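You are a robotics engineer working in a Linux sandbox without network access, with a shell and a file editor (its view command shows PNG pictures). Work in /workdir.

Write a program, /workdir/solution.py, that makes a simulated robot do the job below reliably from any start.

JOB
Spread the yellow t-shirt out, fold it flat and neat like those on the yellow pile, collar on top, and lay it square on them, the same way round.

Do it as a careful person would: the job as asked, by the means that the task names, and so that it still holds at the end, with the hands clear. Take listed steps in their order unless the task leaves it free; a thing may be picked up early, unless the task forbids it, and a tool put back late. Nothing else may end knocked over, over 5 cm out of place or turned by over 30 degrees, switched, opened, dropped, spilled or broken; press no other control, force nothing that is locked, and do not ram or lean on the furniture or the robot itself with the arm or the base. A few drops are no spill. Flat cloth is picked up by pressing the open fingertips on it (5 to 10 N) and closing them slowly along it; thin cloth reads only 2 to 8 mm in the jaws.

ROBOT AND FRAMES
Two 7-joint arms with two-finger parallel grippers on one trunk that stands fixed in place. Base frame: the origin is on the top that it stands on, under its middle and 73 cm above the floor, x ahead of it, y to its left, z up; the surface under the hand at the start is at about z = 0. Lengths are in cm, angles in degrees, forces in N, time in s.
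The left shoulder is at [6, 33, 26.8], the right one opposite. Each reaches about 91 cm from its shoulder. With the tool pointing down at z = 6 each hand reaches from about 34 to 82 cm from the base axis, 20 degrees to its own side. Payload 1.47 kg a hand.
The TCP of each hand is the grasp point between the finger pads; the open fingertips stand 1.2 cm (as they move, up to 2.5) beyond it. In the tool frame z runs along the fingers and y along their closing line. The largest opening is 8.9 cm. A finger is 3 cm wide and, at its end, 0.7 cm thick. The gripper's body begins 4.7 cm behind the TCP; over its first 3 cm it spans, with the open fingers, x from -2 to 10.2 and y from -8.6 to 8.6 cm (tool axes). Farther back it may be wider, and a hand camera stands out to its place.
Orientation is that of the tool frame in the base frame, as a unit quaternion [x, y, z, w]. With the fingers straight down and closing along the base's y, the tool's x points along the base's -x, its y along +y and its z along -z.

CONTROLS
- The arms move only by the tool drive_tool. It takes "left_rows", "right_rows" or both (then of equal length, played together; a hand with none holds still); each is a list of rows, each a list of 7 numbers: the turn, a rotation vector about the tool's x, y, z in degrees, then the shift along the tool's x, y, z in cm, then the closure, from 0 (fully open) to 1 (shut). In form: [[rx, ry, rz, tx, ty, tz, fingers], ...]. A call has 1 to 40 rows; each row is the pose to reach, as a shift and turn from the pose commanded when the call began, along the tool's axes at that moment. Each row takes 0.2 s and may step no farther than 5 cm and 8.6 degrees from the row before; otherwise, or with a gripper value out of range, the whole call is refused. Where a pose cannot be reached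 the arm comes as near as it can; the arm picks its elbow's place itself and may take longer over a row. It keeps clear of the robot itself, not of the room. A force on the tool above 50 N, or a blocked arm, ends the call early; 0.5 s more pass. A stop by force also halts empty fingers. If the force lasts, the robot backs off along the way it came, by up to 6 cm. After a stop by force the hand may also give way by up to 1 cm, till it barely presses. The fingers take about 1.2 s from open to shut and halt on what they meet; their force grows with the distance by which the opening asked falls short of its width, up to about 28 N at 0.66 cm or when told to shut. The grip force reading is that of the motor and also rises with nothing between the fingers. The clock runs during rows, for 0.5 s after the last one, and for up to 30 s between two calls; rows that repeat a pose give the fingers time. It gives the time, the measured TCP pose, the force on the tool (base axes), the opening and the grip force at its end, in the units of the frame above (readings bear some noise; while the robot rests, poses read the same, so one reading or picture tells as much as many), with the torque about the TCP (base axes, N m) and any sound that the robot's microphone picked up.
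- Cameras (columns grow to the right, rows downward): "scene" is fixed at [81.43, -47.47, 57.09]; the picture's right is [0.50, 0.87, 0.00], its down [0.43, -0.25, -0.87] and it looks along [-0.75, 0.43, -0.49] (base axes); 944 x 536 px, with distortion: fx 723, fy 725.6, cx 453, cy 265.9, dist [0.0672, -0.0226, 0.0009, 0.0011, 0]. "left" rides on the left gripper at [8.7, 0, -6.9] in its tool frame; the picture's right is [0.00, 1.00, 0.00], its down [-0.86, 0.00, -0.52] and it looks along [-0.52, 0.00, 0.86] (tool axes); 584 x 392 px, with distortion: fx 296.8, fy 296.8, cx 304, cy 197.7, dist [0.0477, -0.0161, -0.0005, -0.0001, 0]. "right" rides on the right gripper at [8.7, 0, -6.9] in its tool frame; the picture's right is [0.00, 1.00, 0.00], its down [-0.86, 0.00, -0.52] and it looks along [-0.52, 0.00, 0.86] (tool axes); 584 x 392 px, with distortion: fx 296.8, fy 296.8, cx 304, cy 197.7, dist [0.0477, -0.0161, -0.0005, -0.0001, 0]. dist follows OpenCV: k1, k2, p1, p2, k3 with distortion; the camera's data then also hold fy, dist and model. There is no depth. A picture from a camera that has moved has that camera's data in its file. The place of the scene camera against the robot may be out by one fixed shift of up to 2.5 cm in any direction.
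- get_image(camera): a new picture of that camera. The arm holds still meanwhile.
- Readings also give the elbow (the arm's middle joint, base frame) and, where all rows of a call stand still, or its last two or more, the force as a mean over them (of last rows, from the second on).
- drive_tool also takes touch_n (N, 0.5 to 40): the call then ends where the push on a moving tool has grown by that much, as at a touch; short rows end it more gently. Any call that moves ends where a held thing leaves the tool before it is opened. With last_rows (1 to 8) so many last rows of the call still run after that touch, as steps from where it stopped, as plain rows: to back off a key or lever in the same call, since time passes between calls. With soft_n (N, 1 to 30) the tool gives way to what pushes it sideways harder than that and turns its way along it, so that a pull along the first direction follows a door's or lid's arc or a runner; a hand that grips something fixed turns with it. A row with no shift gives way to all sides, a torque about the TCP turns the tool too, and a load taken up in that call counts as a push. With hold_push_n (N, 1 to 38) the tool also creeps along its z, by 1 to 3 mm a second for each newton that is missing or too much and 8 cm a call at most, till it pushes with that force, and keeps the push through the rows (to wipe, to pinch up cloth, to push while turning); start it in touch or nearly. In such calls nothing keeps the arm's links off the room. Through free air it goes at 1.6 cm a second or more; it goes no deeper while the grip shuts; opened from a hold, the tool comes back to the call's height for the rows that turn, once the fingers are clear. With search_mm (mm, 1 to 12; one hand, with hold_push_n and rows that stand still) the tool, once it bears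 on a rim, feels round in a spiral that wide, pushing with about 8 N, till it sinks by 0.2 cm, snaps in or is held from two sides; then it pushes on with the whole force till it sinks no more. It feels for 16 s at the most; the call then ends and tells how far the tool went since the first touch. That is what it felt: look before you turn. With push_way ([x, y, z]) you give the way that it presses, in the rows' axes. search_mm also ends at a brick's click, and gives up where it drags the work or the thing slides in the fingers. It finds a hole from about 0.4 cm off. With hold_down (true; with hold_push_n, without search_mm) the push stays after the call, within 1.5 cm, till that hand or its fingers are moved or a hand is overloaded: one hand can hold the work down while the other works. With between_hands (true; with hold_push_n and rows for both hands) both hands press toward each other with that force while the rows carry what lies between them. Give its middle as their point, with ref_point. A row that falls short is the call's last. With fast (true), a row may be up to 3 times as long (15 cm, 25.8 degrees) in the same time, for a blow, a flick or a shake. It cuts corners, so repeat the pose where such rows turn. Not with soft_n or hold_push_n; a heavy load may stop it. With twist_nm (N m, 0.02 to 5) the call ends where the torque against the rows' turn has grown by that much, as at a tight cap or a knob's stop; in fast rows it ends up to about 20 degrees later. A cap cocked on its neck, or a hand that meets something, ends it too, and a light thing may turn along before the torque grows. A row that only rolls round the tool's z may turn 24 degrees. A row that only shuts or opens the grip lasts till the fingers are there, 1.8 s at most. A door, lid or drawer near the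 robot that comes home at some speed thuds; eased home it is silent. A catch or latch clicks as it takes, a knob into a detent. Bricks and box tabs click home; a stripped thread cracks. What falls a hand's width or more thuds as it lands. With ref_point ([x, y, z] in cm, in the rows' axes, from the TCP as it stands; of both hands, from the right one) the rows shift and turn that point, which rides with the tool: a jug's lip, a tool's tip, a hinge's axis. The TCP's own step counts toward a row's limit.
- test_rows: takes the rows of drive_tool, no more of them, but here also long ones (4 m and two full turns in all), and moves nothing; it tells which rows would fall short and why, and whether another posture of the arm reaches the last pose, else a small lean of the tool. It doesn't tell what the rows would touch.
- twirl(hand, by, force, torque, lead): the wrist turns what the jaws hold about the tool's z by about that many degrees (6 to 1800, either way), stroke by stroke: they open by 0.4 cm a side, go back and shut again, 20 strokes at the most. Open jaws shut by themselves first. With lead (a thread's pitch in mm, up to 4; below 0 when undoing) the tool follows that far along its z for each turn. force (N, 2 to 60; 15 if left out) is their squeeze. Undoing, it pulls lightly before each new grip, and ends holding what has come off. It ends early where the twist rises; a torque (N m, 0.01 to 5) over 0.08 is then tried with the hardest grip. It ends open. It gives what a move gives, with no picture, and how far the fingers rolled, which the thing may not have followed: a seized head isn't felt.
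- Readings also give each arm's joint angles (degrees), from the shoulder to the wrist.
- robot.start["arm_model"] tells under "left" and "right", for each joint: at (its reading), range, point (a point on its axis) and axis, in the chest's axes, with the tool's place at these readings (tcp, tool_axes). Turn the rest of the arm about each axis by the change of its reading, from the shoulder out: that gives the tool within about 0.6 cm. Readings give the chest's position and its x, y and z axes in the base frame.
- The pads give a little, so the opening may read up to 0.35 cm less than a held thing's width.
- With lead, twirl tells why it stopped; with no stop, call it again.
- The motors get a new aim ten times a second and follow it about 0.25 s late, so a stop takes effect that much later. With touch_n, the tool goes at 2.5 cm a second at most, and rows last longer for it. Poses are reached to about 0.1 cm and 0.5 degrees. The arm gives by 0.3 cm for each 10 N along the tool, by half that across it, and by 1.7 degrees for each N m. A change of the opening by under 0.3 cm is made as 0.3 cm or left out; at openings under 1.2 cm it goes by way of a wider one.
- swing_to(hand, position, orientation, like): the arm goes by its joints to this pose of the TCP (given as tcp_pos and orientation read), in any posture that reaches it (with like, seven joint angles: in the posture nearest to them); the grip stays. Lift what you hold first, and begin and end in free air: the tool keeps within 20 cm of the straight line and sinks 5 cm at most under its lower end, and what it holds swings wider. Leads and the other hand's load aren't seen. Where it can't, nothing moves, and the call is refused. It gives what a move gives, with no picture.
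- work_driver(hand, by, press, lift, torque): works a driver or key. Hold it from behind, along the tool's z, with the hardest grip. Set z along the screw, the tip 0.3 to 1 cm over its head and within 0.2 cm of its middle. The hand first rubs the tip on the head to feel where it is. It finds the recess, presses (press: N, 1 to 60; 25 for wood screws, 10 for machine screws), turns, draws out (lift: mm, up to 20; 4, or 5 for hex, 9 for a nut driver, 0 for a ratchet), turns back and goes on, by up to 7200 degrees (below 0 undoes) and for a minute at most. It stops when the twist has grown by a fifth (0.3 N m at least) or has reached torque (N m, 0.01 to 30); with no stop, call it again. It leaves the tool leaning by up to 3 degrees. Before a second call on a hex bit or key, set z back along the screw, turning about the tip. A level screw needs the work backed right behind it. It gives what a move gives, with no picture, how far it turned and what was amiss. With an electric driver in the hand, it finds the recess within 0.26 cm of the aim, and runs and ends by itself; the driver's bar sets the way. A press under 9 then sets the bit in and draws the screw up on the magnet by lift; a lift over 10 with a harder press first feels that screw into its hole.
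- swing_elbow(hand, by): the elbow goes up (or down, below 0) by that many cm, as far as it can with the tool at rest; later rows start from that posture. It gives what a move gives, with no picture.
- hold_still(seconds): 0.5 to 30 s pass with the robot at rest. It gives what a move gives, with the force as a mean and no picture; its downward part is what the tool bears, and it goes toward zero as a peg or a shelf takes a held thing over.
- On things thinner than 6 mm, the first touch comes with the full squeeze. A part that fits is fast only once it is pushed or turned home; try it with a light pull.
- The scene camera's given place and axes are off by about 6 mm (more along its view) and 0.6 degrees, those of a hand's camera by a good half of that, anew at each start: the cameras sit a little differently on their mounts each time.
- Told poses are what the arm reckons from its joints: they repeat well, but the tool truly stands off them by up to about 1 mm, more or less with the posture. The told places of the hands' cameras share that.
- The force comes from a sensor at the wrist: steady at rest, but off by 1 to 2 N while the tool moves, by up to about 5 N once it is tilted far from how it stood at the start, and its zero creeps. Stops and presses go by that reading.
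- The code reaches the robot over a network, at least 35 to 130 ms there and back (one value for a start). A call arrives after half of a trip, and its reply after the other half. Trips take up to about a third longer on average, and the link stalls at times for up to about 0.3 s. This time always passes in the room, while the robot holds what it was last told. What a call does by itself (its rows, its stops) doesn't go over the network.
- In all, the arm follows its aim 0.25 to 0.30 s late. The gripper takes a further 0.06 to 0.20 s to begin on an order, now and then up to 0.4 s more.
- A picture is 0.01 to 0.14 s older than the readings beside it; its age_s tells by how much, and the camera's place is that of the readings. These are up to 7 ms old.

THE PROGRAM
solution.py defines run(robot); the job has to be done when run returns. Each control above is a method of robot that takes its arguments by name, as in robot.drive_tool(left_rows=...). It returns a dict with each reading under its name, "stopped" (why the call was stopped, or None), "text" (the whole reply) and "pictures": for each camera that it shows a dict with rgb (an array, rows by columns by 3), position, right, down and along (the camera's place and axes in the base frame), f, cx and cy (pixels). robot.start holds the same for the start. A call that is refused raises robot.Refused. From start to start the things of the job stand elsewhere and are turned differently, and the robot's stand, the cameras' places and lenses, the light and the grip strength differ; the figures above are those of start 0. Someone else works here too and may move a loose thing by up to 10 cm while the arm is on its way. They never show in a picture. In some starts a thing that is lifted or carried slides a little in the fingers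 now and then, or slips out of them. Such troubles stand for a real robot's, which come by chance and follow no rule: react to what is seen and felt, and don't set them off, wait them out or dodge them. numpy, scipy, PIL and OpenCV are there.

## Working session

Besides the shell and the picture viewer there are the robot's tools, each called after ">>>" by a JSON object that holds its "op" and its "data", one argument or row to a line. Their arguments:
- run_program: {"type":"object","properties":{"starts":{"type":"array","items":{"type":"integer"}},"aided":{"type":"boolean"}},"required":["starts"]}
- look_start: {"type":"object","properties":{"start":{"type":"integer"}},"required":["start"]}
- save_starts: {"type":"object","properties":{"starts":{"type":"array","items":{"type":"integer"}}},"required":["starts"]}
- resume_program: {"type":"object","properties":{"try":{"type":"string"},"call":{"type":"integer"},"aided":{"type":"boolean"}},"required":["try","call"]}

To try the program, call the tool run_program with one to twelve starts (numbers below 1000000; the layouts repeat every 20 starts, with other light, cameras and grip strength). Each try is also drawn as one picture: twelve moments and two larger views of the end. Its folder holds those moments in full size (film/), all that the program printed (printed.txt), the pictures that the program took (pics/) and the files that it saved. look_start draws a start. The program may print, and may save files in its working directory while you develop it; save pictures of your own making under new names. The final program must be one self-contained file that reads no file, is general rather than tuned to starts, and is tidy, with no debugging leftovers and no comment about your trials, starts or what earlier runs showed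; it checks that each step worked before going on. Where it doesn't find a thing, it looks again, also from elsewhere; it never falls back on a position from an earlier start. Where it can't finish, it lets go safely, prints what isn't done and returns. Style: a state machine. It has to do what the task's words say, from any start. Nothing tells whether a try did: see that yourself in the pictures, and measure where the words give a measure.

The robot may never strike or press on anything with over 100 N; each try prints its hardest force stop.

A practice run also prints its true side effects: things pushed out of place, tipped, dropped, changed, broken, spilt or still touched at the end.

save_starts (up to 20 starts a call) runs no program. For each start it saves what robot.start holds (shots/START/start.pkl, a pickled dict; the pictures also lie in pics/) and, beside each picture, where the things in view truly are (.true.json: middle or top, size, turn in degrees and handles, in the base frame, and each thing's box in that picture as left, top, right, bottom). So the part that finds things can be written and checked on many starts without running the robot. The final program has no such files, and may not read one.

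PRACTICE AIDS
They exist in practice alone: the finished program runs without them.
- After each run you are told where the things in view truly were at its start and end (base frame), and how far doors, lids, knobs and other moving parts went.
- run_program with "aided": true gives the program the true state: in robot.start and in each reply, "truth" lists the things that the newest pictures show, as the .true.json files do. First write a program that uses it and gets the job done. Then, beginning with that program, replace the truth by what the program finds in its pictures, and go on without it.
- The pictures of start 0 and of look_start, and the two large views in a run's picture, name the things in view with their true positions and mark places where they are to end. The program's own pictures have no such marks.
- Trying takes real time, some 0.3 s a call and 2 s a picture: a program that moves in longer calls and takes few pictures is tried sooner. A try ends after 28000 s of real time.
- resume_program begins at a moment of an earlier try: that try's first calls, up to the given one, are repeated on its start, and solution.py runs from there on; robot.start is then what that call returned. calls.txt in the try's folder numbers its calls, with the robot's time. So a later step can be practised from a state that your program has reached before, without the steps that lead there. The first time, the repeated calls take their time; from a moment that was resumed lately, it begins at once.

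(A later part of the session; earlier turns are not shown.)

View /workdir/w/m.png

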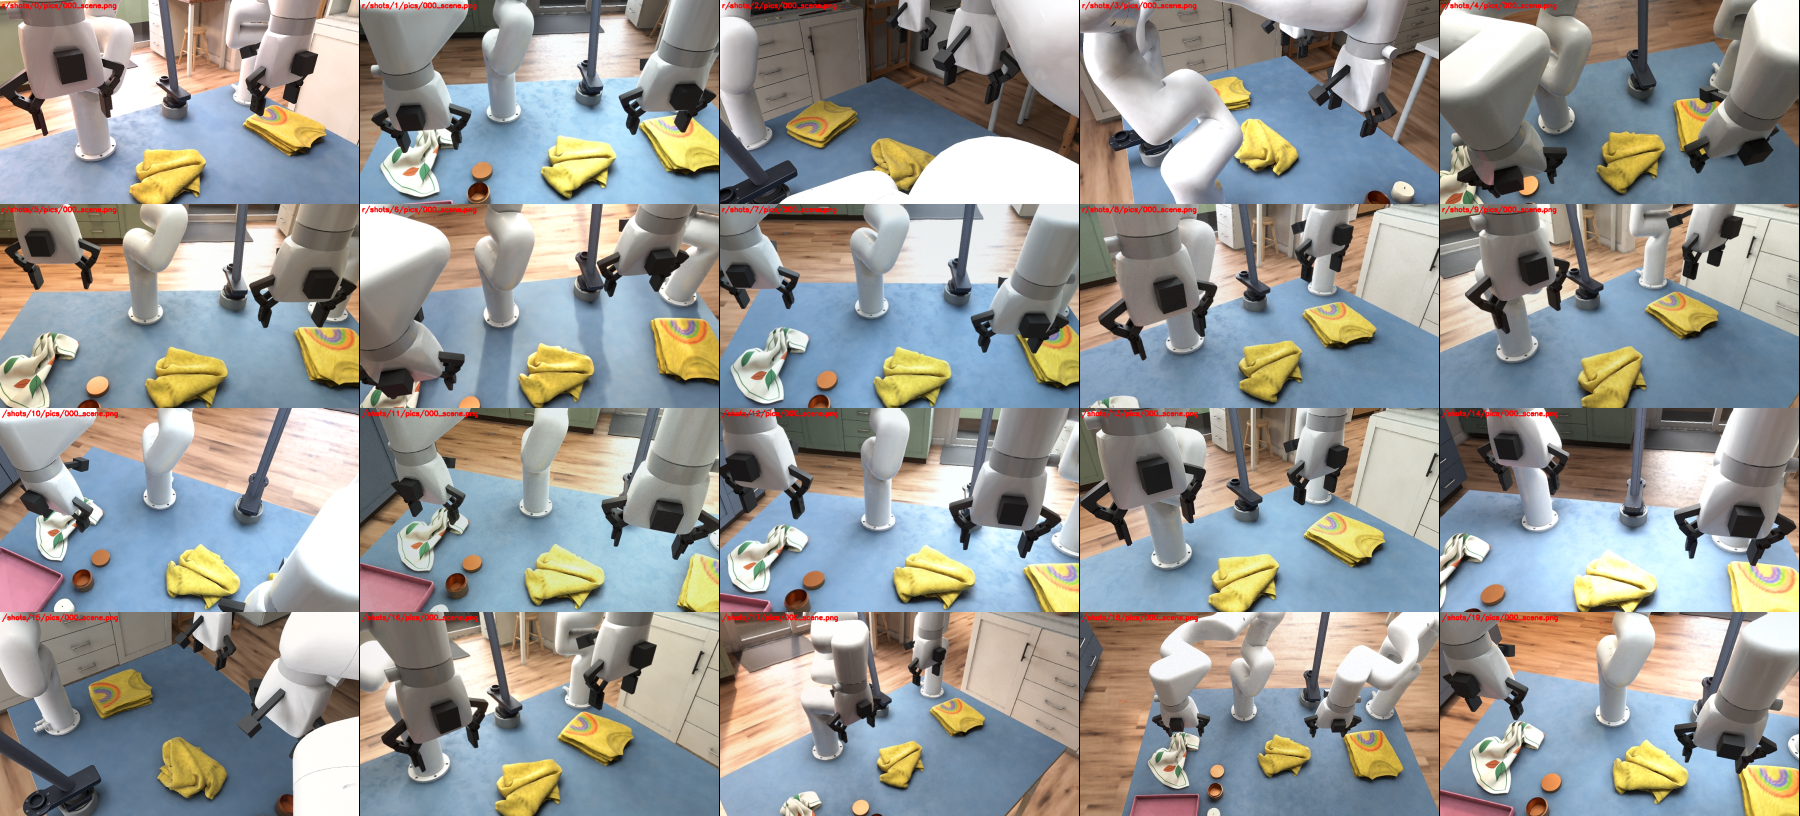

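```bash
cd /workdir && ls . src w runs && cat src/a_head.py src/b_see.py src/c_shape.py
```

```text
.:
__pycache__
pics
runs
shots
solution.py
src
start0
w

runs:
002_start0
003_start0
004_start0
004_start1
004_start5
005_start0
005_start11
005_start12
005_start2
005_start3
005_start5
005_start6
005_start7
006_start0
006_start11
006_start12
006_start2
006_start3
006_start5
006_start6
006_start7
007_start0
007_start14
007_start4
008_start0
008_start1
008_start10
008_start14
008_start15
008_start2
008_start3
008_start4
008_start5
008_start8

src:
a_head.py
b_see.py
c_shape.py
d_move.py
e_table.py
f_cloth.py

w:
L.py
cam.py
dbg.py
e1.py
e2.py
e3.py
e4.py
e5.py
e6.py
ids.txt
k1.py
kin.py
lib0.py
log.txt
m.png
m2.png
mk.sh
mock.py
mock2.py
mont.py
o.py
t1.py
t2.py
t3.py
t4.py
t5.py
tools.py
import cv2
import numpy as np
from scipy import ndimage, optimize
from scipy.spatial.transform import Rotation

HANDS = ("left", "right")
OTHER = {"left": "right", "right": "left"}
SIDE = {"left": 1.0, "right": -1.0}
FULL_WIDTH = 8.87


def unit(v):
    v = np.asarray(v, float)
    return v / max(np.linalg.norm(v), 1e-9)


def heading(v):
    return float(np.degrees(np.arctan2(v[1], v[0])))


def direction(degrees):
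    return np.array([np.cos(np.radians(degrees)), np.sin(np.radians(degrees))])


def left_of(v):
    return np.array([-v[1], v[0]])


def near_angle(angle, reference, period=360.0):
    return reference + (angle - reference + period / 2) % period - period / 2


def tip_depth(width):
    """How far the fingertips stand beyond the TCP at an opening."""
    return float(np.sqrt(5.5 ** 2 - (width / 2 - 0.89) ** 2) - 3.0)


# ---------------------------------------------------------------- seeing

PX = 4.0
MAP_X, MAP_Y = (-4.0, 84.0), (-70.0, 60.0)
GRID = np.stack(np.meshgrid(np.arange(MAP_X[1], MAP_X[0], -1 / PX),
                            np.arange(MAP_Y[1], MAP_Y[0], -1 / PX), indexing="ij"), -1)


def to_map(xy):
    xy = np.asarray(xy, float)
    return np.stack([(MAP_Y[1] - xy[..., 1]) * PX, (MAP_X[1] - xy[..., 0]) * PX], -1)


def from_map(uv):
    uv = np.asarray(uv, float)
    return np.stack([MAP_X[1] - uv[..., 1] / PX, MAP_Y[1] - uv[..., 0] / PX], -1)


def sample(field, xy):
    uv = to_map(xy)
    return ndimage.map_coordinates(field, [uv[..., 1], uv[..., 0]], order=1, mode="nearest")


def disc(radius_px):
    size = 2 * int(round(radius_px)) + 1
    return cv2.getStructuringElement(cv2.MORPH_ELLIPSE, (size, size))


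def grow(mask, cm):
    operation = cv2.dilate if cm > 0 else cv2.erode
    return operation(mask.astype(np.uint8), disc(abs(cm) * PX)) > 0


def paint(polygon):
    mask = np.zeros(GRID.shape[:2], np.uint8)
    cv2.fillPoly(mask, [np.round(to_map(polygon) * 16).astype(np.int32)], 1, shift=4)
    return mask > 0


def area(mask):
    return float(np.count_nonzero(mask)) / PX ** 2


def blobs(mask, least=0.0):
    """The connected parts of a mask with at least that area, largest first."""
    labels, count = ndimage.label(mask)
    sizes = np.bincount(labels.ravel(), minlength=count + 1)[1:] / PX ** 2
    return [labels == i + 1 for i in np.argsort(-sizes) if sizes[i] >= least]


def outline(mask):
    contours, _ = cv2.findContours(mask.astype(np.uint8), cv2.RETR_EXTERNAL, cv2.CHAIN_APPROX_NONE)
    return from_map(max(contours, key=cv2.contourArea)[:, 0])


def depth_inside(mask):
    """Signed distance from the mask's edge in cm, positive inside."""
    inside = cv2.distanceTransform(mask.astype(np.uint8), cv2.DIST_L2, 5)
    outside = cv2.distanceTransform((~mask).astype(np.uint8), cv2.DIST_L2, 5)
    return np.where(mask, inside - 0.5, 0.5 - outside) / PX


class View:
    """A hand camera's picture, sorted into cloth, table and the rest."""

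    def __init__(self, picture, finger_width=FULL_WIDTH):
        self.rgb = np.ascontiguousarray(picture["rgb"])
        self.place = np.array(picture["position"], float)
        self.axes = np.array([picture["right"], picture["down"], picture["along"]], float)
        self.focal = np.array([picture["f"], picture.get("fy", picture["f"])], float)
        self.centre = np.array([picture["cx"], picture["cy"]], float)
        self.lens = np.array(picture.get("dist", np.zeros(5)), float)
        self.clear = ~self._fingers(finger_width)
        self._sort_colours()

    def _pixels(self, in_camera):
        flat = in_camera[..., :2] / np.maximum(in_camera[..., 2:], 1e-3)
        x, y = flat[..., 0], flat[..., 1]
        r2 = np.minimum(x * x + y * y, 2.5)
        k1, k2, p1, p2, k3 = self.lens
        gain = 1 + r2 * (k1 + r2 * (k2 + r2 * k3))
        bent = np.stack([x * gain + 2 * p1 * x * y + p2 * (r2 + 2 * x * x),
                         y * gain + 2 * p2 * x * y + p1 * (r2 + 2 * y * y)], -1)
        return bent * self.focal + self.centre

    def project(self, points):
        return self._pixels((np.asarray(points, float) - self.place) @ self.axes.T)

    def _fingers(self, width):
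        mask = np.zeros(self.rgb.shape[:2], np.uint8)
        axes = np.array([[0, 1, 0], [-0.857, 0, -0.516], [-0.516, 0, 0.857]])
        tip = tip_depth(width)
        for side in (-1, 1):
            for reach, z_range in ((1.0, (tip, -2.0)), (1.8, (-2.0, -5.0)), (4.0, (-4.0, -6.0))):
                box = np.array([[x, side * (width / 2 + y), z] for x in (-1.6, 1.6)
                                for y in (-0.1, reach) for z in z_range])
                corners = self._pixels((box - [8.7, 0, -6.9]) @ axes.T)
                cv2.fillConvexPoly(mask, cv2.convexHull(corners.astype(np.int32)), 1)
        return cv2.dilate(mask, disc(5)) > 0

    def _sort_colours(self):
        smooth = cv2.GaussianBlur(self.rgb, (0, 0), 0.8).astype(np.float32)
        r, g, b = smooth[..., 0], smooth[..., 1], smooth[..., 2]
        warm = (r - b) / (smooth.max(-1) + 12)
        green_share = (g - r) / np.maximum(b - r, 1)
        self.yellow = ((g - b > 0.64 * (r - b)) & (g < 1.12 * r + 4) & self.clear
                       & (warm > np.interp(g, [205, 240], [0.3, 0.06])))
        self.table = (warm < -0.035) & (green_share > 0.3) & (green_share < 1.5) & self.clear
        self.red = (r - g > 16) & (r - g > 0.52 * (r - b)) & (r - b > 30) & self.clear
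        self.green = (g - r > 9) & (g - b > 16) & self.clear
        self.violet = (b - g > 12) & (green_share < 0.25) & self.clear
        self.glare = cv2.GaussianBlur((smooth.min(-1) > 215).astype(np.float32), (0, 0), 8)
        tint = np.clip(-400 * warm, 0, 255).astype(np.uint8)
        self.pale = (tint < 0.55 * cv2.medianBlur(tint, 81)) & self.clear
        white = (smooth.min(-1) > 236) & ~self.yellow & ~self.table & self.clear
        if white.any():
            blueness = np.clip(100 + 4 * (b - r), 0, 255).astype(np.uint8)
            sure_table = cv2.morphologyEx(self.table.astype(np.uint8), cv2.MORPH_OPEN, disc(4)) > 0
            seeds = np.where(self.yellow, 1, np.where(sure_table, 2, 0)).astype(np.int32)
            seeds = cv2.watershed(np.dstack([blueness] * 3), seeds)
            self.yellow |= white & (seeds == 1)
            self.table |= white & (seeds == 2)

    def onto(self, image, z):
        """The image as a map of the level plane at height z."""
        uv = self.project(np.dstack([GRID, np.full(GRID.shape[:2], z)])).astype(np.float32)
        if image.dtype == bool:
            return cv2.remap(image.astype(np.uint8) * 255, uv[..., 0], uv[..., 1], cv2.INTER_LINEAR) > 127
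        return cv2.remap(image, uv[..., 0], uv[..., 1], cv2.INTER_LINEAR)


class Map:
    """Several views of a level plane, each part from the view that shows it best."""

    def __init__(self, views, z):
        costs = [np.linalg.norm(GRID - view.place[:2], axis=-1) / (view.place[2] - z)
                 + 1.5 * view.onto(view.glare, z) + 99 * ~view.onto(view.clear, z) for view in views]
        best = np.argmin(costs, axis=0)
        self.seen, self.bare, self.pale, self.yellow, self.red, self.green, self.violet = (
            np.choose(best, [view.onto(getattr(view, name), z) for view in views])
            for name in ("clear", "table", "pale", "yellow", "red", "green", "violet"))
        self.solid = grow(grow(self.seen & ~self.bare, -0.25), 0.25)

    def shows_print(self, mask):
        """Whether the rainbow shows on a piece of cloth."""
        inner = grow(mask, -1.0)
        return sum(area(colour & inner) > 2.0 for colour in (self.red, self.green, self.violet)) >= 2


# ---------------------------------------------------------------- shapes

class Frame:
    """A place and a heading on the table; a runs toward the collar, b to its left."""

    def __init__(self, origin, angle):
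        self.origin = np.array(origin, float)
        self.angle = near_angle(float(angle), 0.0)
        self.axes = np.array([direction(angle), direction(angle + 90)])

    def at(self, ab):
        return self.origin + np.asarray(ab, float) @ self.axes

    def local(self, xy):
        return (np.asarray(xy, float) - self.origin) @ self.axes.T


def mirrored(half):
    half = np.array(half, float)
    return np.vstack([half, (half * [1, -1])[-2:0:-1]])


def rim_points(polygon, spacing=1.0):
    """Points along a counter-clockwise polygon, and their outward normals."""
    points, normals = [], []
    for a, b in zip(polygon, np.roll(polygon, -1, 0)):
        count = max(1, int(round(np.linalg.norm(b - a) / spacing)))
        points += [a + (b - a) * (k + 0.5) / count for k in range(count)]
        normals += [-left_of(unit(b - a))] * count
    return np.array(points), np.array(normals)


def cover_points(polygon, spacing=3.0):
    """Points on the rim of a polygon and all over it."""
    polygon = np.array(polygon, np.float32)
    low, high = polygon.min(0), polygon.max(0)
    inner = [(a, b) for a in np.arange(low[0], high[0], 1.5 * spacing) for b in np.arange(low[1], high[1], 1.5 * spacing)
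             if cv2.pointPolygonTest(polygon, (float(a), float(b)), False) > 0]
    return np.vstack([polygon, rim_points(polygon, spacing)[0], *inner])


HALF_LENGTH, HALF_WIDTH = 22.0, 16.15
SHIRT = mirrored([[20.4, 0], [20.8, 2.6], [22, 4.85], [20.7, 6.3], [18.1, 13.4], [14.8, 19.5], [10.5, 25.1],
                  [2.8, 19.5], [4.6, HALF_WIDTH], [-HALF_LENGTH, HALF_WIDTH], [-HALF_LENGTH, 0]])
PACKET = mirrored([[9.6, 0], [10, 2.6], [11.1, 4.85], [9.8, 6.3], [8.7, 9.1], [-10.4, 8.4], [-10.4, 0]])
PILE_TOP = 4.0
SHIRT_AREA = cv2.contourArea(SHIRT.astype(np.float32))


class Fit(Frame):
    """The pose in which a polygon's rim follows the most of a silhouette's edge."""

    def __init__(self, mask, polygon, angles=range(0, 360, 6)):
        self.mask, self.polygon = mask, polygon
        self.depth = depth_inside(mask)
        self.points, self.normals = rim_points(polygon)
        guesses = sorted((self._slide(angle) for angle in angles), reverse=True)[:10]
        super().__init__(*max((self._refine(*guess[1:]) for guess in guesses), key=self._score))
        self.follows = self._follows(self)
        self.share = float(self.follows.mean())
        self.inside = paint(self.at(polygon))

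    def _slide(self, angle):
        step, half = int(PX), 38
        axes = Frame((0, 0), angle).axes
        kernel = np.zeros((2 * half + 1, 2 * half + 1), np.float32)
        cv2.fillPoly(kernel, [np.round(half - (self.polygon @ axes)[:, ::-1]).astype(np.int32)], 0.04)
        for sign in (1, -1):
            cells = np.round(half - (self.points - 1.5 * sign * self.normals) @ axes).astype(int)
            np.add.at(kernel, (cells[:, 0], cells[:, 1]), sign)
        coarse = np.clip(0.5 + self.depth[::step, ::step] / 2, 0, 1).astype(np.float32)
        score = cv2.filter2D(coarse, -1, kernel, borderType=cv2.BORDER_CONSTANT)
        row, column = np.unravel_index(np.argmax(score), score.shape)
        return float(score[row, column]), *GRID[row * step, column * step], angle

    def _refine(self, x, y, angle):
        p = np.array([x, y, angle], float)
        for scale in (1.5, 0.6):
            p = optimize.least_squares(lambda q: sample(self.depth, Frame(q[:2], q[2]).at(self.points)), p,
                                       loss="arctan", f_scale=scale, x_scale=[1, 1, 3], max_nfev=15).x
        return p[:2], p[2]

    def _follows(self, frame):
        inner = sample(self.depth, frame.at(self.points - 1.2 * self.normals))
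        outer = sample(self.depth, frame.at(self.points + 1.2 * self.normals))
        return (inner > 0) & (outer < 0) & (inner - outer > 1.4)

    def _score(self, placing):
        frame = Frame(*placing)
        return self._follows(frame).sum() - 0.2 * area(self.mask & ~grow(paint(frame.at(self.polygon)), 1.0))

    def true_near(self, ab, radius=5.0):
        """The share of the rim round a point of the polygon that lies where it should."""
        return float(self.follows[np.linalg.norm(self.points - ab, axis=1) < radius].mean())


def sharpest_tip(mask, allowed):
    """The most pointed place on a silhouette's edge for which allowed(points) holds."""
    edge = outline(mask)
    kernel = disc(3 * PX).astype(np.float32)
    fullness = sample(cv2.filter2D(mask.astype(np.float32), -1, kernel / kernel.sum()), edge)
    return edge[np.argmin(fullness + ~allowed(edge))]


def pointing(mask, tip):
    """The heading in which a tip of a silhouette points."""
    return heading(tip - GRID[mask & (np.linalg.norm(GRID - tip, axis=-1) < 4.5)].mean(0))
```

```bash
cd /workdir && cat src/d_move.py src/e_table.py src/f_cloth.py
```

```text
# ---------------------------------------------------------------- moving

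class Trouble(Exception):
    """A step did not work out; the state machine recovers from it."""


def pose(xy, z, yaw, width, lean=(0.0, 0.0)):
    """TCP place, heading of the camera side, the way the fingers tip (degrees) and the opening."""
    return np.array([xy[0], xy[1], z, yaw, lean[0], lean[1], width], float)


def changed(old, xy=None, z=None, width=None):
    new = np.array(old, float)
    for index, value in ((slice(0, 2), xy), (2, z), (6, width)):
        if value is not None:
            new[index] = value
    return new


def attitude(p):
    return (Rotation.from_rotvec([p[5], -p[4], 0.0], degrees=True)
            * Rotation.from_euler("xz", [180.0, p[3]], degrees=True))


class Arms:
    """Both arms, moved through poses in the base frame."""

    def __init__(self, robot):
        self.robot = robot
        self.state = robot.start
        model = robot.start["arm_model"]
        self.shoulder = {h: np.array(model[h]["point"][0][:2]) for h in HANDS}
        self.shoulder_z = robot.start["chest position"][2]
        self.joint_sign = {h: np.sign(model[h]["axis"][0][2]) for h in HANDS}
        self.asked_width = {h: FULL_WIDTH if self.width(h) > 1.5 else 0.0 for h in HANDS}

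    def width(self, hand):
        return self.state[hand + "_grip_width"]

    def force(self, hand):
        return np.array(self.state[hand + "_ft_force"], float)

    def azimuth(self, hand, xy):
        return heading(np.asarray(xy)[:2] - self.shoulder[hand])

    def radius(self, hand, xy):
        return float(np.linalg.norm(np.asarray(xy)[:2] - self.shoulder[hand]))

    def now(self, hand):
        place = self.state[hand + "_tcp_pos"]
        axes = Rotation.from_quat(self.state[hand + "_orientation"])
        along = axes.apply([0, 0, 1])
        lean = unit(along[:2]) * np.degrees(np.arccos(np.clip(-along[2], -1, 1)))
        upright = Rotation.from_rotvec([-lean[1], lean[0], 0.0], degrees=True) * axes
        twist = -self.joint_sign[hand] * self.state[hand + "_joint angles"][6]
        yaw = near_angle(heading(upright.apply([1, 0, 0])), self.azimuth(hand, place) + twist)
        return pose(place, place[2], yaw, self.asked_width[hand], lean)

    def wrist_span(self, hand, xy, z, lean):
        s, c = np.sin(np.radians(lean)), np.cos(np.radians(lean))
        return np.hypot(self.radius(hand, xy) - 24.7 * s - 7.6 * c, z + 24.7 * c - 7.6 * s - self.shoulder_z)

    def reach(self, hand, xy, z, yaw, width=0.0):
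        """A pose with the fingers down, or leaning outward as far as the arm's length asks for."""
        lean = next((a for a in range(0, 70, 3) if self.wrist_span(hand, xy, z, a) < 60.5), 70)
        return pose(xy, z, yaw, width, lean * direction(self.azimuth(hand, xy)))

    def overlook(self, hand, xy, height, yaw=0.0):
        """The pose that puts the hand's camera that high over a place, looking straight down."""
        ahead = direction(yaw)
        return pose(np.asarray(xy) - 3.9 * ahead, height - 10.4, yaw, FULL_WIDTH, 31.0 * ahead)

    def swing(self, hand, goal):
        azimuth, sign = self.azimuth(hand, goal), self.joint_sign[hand]
        like = [sign * azimuth, -20.0, 0.0, 110.0, 0.0, 75.0, sign * (azimuth - goal[3])]
        self.state = self.robot.swing_to(hand=hand, position=goal[:3].tolist(), like=[float(a) for a in like],
                                         orientation=attitude(goal).as_quat().tolist())

    def move(self, paths, step=4.8, turn=8.2, **options):
        """Drives the hands together through their lists of poses; a number in a list is a pause in rows."""
        paths = {h: path if isinstance(path, list) else [path] for h, path in paths.items()}
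        at = {h: self.now(h) for h in paths}
        rows = {h: [] for h in paths}
        for index in range(max(map(len, paths.values()))):
            count, goal = 1, {}
            for h, path in paths.items():
                entry = path[index] if index < len(path) else 1
                goal[h] = at[h] if np.isscalar(entry) else entry
                change = goal[h] - at[h]
                count = max(count, entry if np.isscalar(entry) else 1,
                            int(np.ceil(np.linalg.norm(change[:3]) / step)),
                            int(np.ceil(self._turn_between(at[h], goal[h]) / turn)))
            for h in paths:
                rows[h] += [at[h] + (goal[h] - at[h]) * (k + 1) / count for k in range(count)]
            at = goal
        return self.play(rows, **options)

    @staticmethod
    def _turn_between(a, b):
        steps = [attitude(a + (b - a) * u) for u in np.linspace(0, 1, 7)]
        return 6 * max(np.degrees((p.inv() * q).magnitude()) for p, q in zip(steps, steps[1:]))

    def play(self, rows, **options):
        total = len(next(iter(rows.values())))
        for first in range(0, total, 40):
            call = {}
            for h, poses in rows.items():
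                start = self.now(h)
                back = attitude(start).inv()
                call[h + "_rows"] = [[*(back * attitude(p)).as_rotvec(degrees=True).tolist(),
                                      *back.apply(p[:3] - start[:3]).tolist(),
                                      float(np.clip(1 - p[6] / FULL_WIDTH, 0, 1))]
                                     for p in poses[first:first + 40]]
            self.state = self.robot.drive_tool(**call, **options)
            for h, poses in rows.items():
                self.asked_width[h] = poses[first:first + 40][-1][6]
            if self.state["stopped"]:
                return False
        return all(np.linalg.norm(self.now(h)[:3] - poses[-1][:3]) < 2.5 for h, poses in rows.items())

    def view(self, hand):
        return View(self.robot.get_image(camera=hand)["pictures"][hand], self.width(hand))


# ---------------------------------------------------------------- the table

class Table:
    """What lies on the table, as seen from above by the hands' cameras."""

    def __init__(self, robot_feet):
        self.feet = np.any([np.linalg.norm(GRID - foot, axis=-1) < 7.5 for foot in robot_feet], axis=0)
        self.top = self.things = self.pile = self.shirt = self.map = None

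    def see(self, views, z=0.4):
        self.map = Map(views, z)
        if self.top is None:
            self._find_top(Map(views, 0.0).bare)
        solid = self.map.solid & grow(self.top, -0.75) & ~self.feet
        if self.pile is None:
            self._find_pile(solid, Map(views, PILE_TOP))
        parts = blobs(ndimage.binary_fill_holes(solid) & ~grow(self.things, 0.5), 2.0)
        self.shirt = max(parts, key=lambda part: area(part & self.map.yellow), default=None)
        if self.shirt is None or area(self.shirt & self.map.yellow) < 80:
            raise Trouble("the t-shirt is not in view")
        self.things = grow(grow(solid & (self.things | ~grow(self.shirt, 1.5)) & ~self.shirt, -0.5), 0.5)
        for part in blobs(grow(grow(self.map.pale & self.top, -1.25), 1.25), 10.0):
            if area(part) < 60 and not (part & grow(self.shirt, 1.0)).any():
                self.things |= part
        on_pile = grow(paint(self.pile.at(PACKET)), 1.0)
        self.room_to_pile = -depth_inside(on_pile)
        self.room_to_things = -depth_inside((self.things & ~grow(on_pile, 4.0)) | self.feet)

    def _find_top(self, bare):
        parts = blobs(grow(bare, -0.75), 1000.0)
        if not parts:
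            raise Trouble("the table is not in view")
        self.top = paint(cv2.convexHull(outline(grow(parts[0], 0.75)).astype(np.float32))[:, 0])
        self.room_to_edge = depth_inside(self.top)
        self.far_edge = float(GRID[..., 0][self.top & (np.abs(GRID[..., 1]) < 5)].max())

    def _find_pile(self, solid, raised):
        parts = [part for part in blobs(solid, 100.0) if area(part & self.map.yellow) > 0.4 * area(part)]
        fits = [(self.fit_packet(raised, GRID[part].mean(0)), part) for part in parts]
        fits = [(fit, part) for fit, part in fits if fit and fit.share > 0.55]
        if not fits:
            raise Trouble("the yellow pile is not in view")
        self.pile, self.things = max(fits, key=lambda pair: pair[0].share)

    def room(self, xy, pile_margin=0.0, edge_margin=0.0):
        return np.minimum(np.minimum(sample(self.room_to_things, xy), sample(self.room_to_pile, xy) - pile_margin),
                          sample(self.room_to_edge, xy) - edge_margin)

    def best_place(self, worth, angles):
        """The frame on the table that is worth most; worth(at, angle) rates all places at once."""
        places = GRID[::4, ::4][self.top[::4, ::4]]
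        best = []
        for angle in angles:
            axes = Frame((0, 0), angle).axes
            values = worth(lambda ab: places[:, None] + np.atleast_2d(ab) @ axes, angle)
            best.append((values.max(), *places[np.argmax(values)], angle))
        _, x, y, angle = max(best)
        return Frame((x, y), angle)

    def cloth_near(self, seen, place, without=False):
        """The silhouette of the yellow cloth that lies nearest to a place."""
        cloth = grow(grow(seen.solid & grow(self.top, -1.2) & ~(self.feet | without), 0.75), -0.75)
        parts = [part for part in blobs(grow(grow(ndimage.binary_fill_holes(cloth), -0.5), 0.5), 60.0)
                 if area(part & seen.yellow) > 0.4 * area(part)]
        return min(parts, key=lambda part: np.linalg.norm(GRID[part] - place, axis=1).min(), default=None)

    def fit_packet(self, seen, place):
        """The pose of a folded shirt with its print up; the print lies toward the fold."""
        mask = self.cloth_near(seen, place)
        if mask is None or not seen.shows_print(mask):
            return None
        rainbow = (seen.red | seen.green | seen.violet) & grow(mask, -1.0)
        return Fit(mask, PACKET, heading(GRID[mask].mean(0) - GRID[rainbow].mean(0)) + np.arange(-40, 41, 4))


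# ---------------------------------------------------------------- handling cloth

QUICK = dict(step=11.0, turn=21.0, fast=True)
PINCH_WIDTH = 4.0
LAYER = 0.15


class Hands(Arms):
    """The arms' ways with cloth."""

    def go(self, paths, **options):
        if not self.move(paths, **options):
            raise Trouble("a move was cut short: " + str(self.state["stopped"] or "out of reach"))

    def survey_pose(self, hand):
        return self.overlook(hand, (31, 26 if hand == "left" else -8), 66)

    def waiting_pose(self, hand):
        return self.reach(hand, (36, 52 * SIDE[hand]), 36, 20 * SIDE[hand], FULL_WIDTH)

    def raised(self, hand, z=14.0):
        now = self.now(hand)
        return changed(now, z=max(z, now[2]))

    def camera_side(self, hand, stations):
        """The half turns to add to the headings at these (place, heading) stations, to spare the wrist."""
        def strain(offset):
            twists = [angle + offset - self.azimuth(hand, xy) for xy, angle in stations]
            return max(10 * (abs(t) - 150) for t in twists + [150]) + np.mean(np.abs(np.subtract(twists, 55 * SIDE[hand])))
        return min((-360, -180, 0, 180, 360), key=strain)

    def pinch(self, spots, floor=0.0, layers=1):
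        """Presses the open fingertips on the cloth at each hand's (place, yaw) and shuts them."""
        down = {h: pose(xy, floor + tip_depth(PINCH_WIDTH) + LAYER * layers - 0.2, yaw, PINCH_WIDTH)
                for h, (xy, yaw) in spots.items()}
        self.go({h: [self.raised(h), changed(p, z=floor + 12)] for h, p in down.items()}, **QUICK)
        rest = {h: self.force(h)[2] for h in down}
        self.go({h: [changed(p, z=p[2] + 1.5), p, 1] for h, p in down.items()})
        for _ in range(3):
            error = {h: self.force(h)[2] - rest[h] - 7.5 for h in down}
            if max(map(abs, error.values())) < 5.5:
                break
            self.go({h: [changed(self.now(h), z=self.now(h)[2] + np.clip(e / 33, -0.35, 0.8)), 1]
                     for h, e in error.items()})
        self.go({h: changed(self.now(h), width=0.0) for h in down})
        self.check_hold(down)

    def check_hold(self, hands):
        for hand in hands:
            if self.width(hand) < 0.08:
                raise Trouble(f"the {hand} hand holds no cloth")

    def span(self):
        return float(np.linalg.norm(self.now("left")[:3] - self.now("right")[:3]))

    def stretch(self, most):
        """Draws the hands apart till the cloth is taut, and returns the span that leaves it just slack."""
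        left, right = self.now("left"), self.now("right")
        shift = unit(left[:2] - right[:2]) * max(most - self.span(), 1.0) / 2
        self.move({"left": changed(left, xy=left[:2] + shift), "right": changed(right, xy=right[:2] - shift)},
                  step=0.4, touch_n=3.5)
        self.check_hold(HANDS)
        return self.span() - 0.8

    def let_go(self, hands, width=PINCH_WIDTH):
        opened = {h: changed(self.now(h), width=width) for h in hands}
        self.go(opened)
        self.go({h: changed(p, z=p[2] + 9) for h, p in opened.items()})
```

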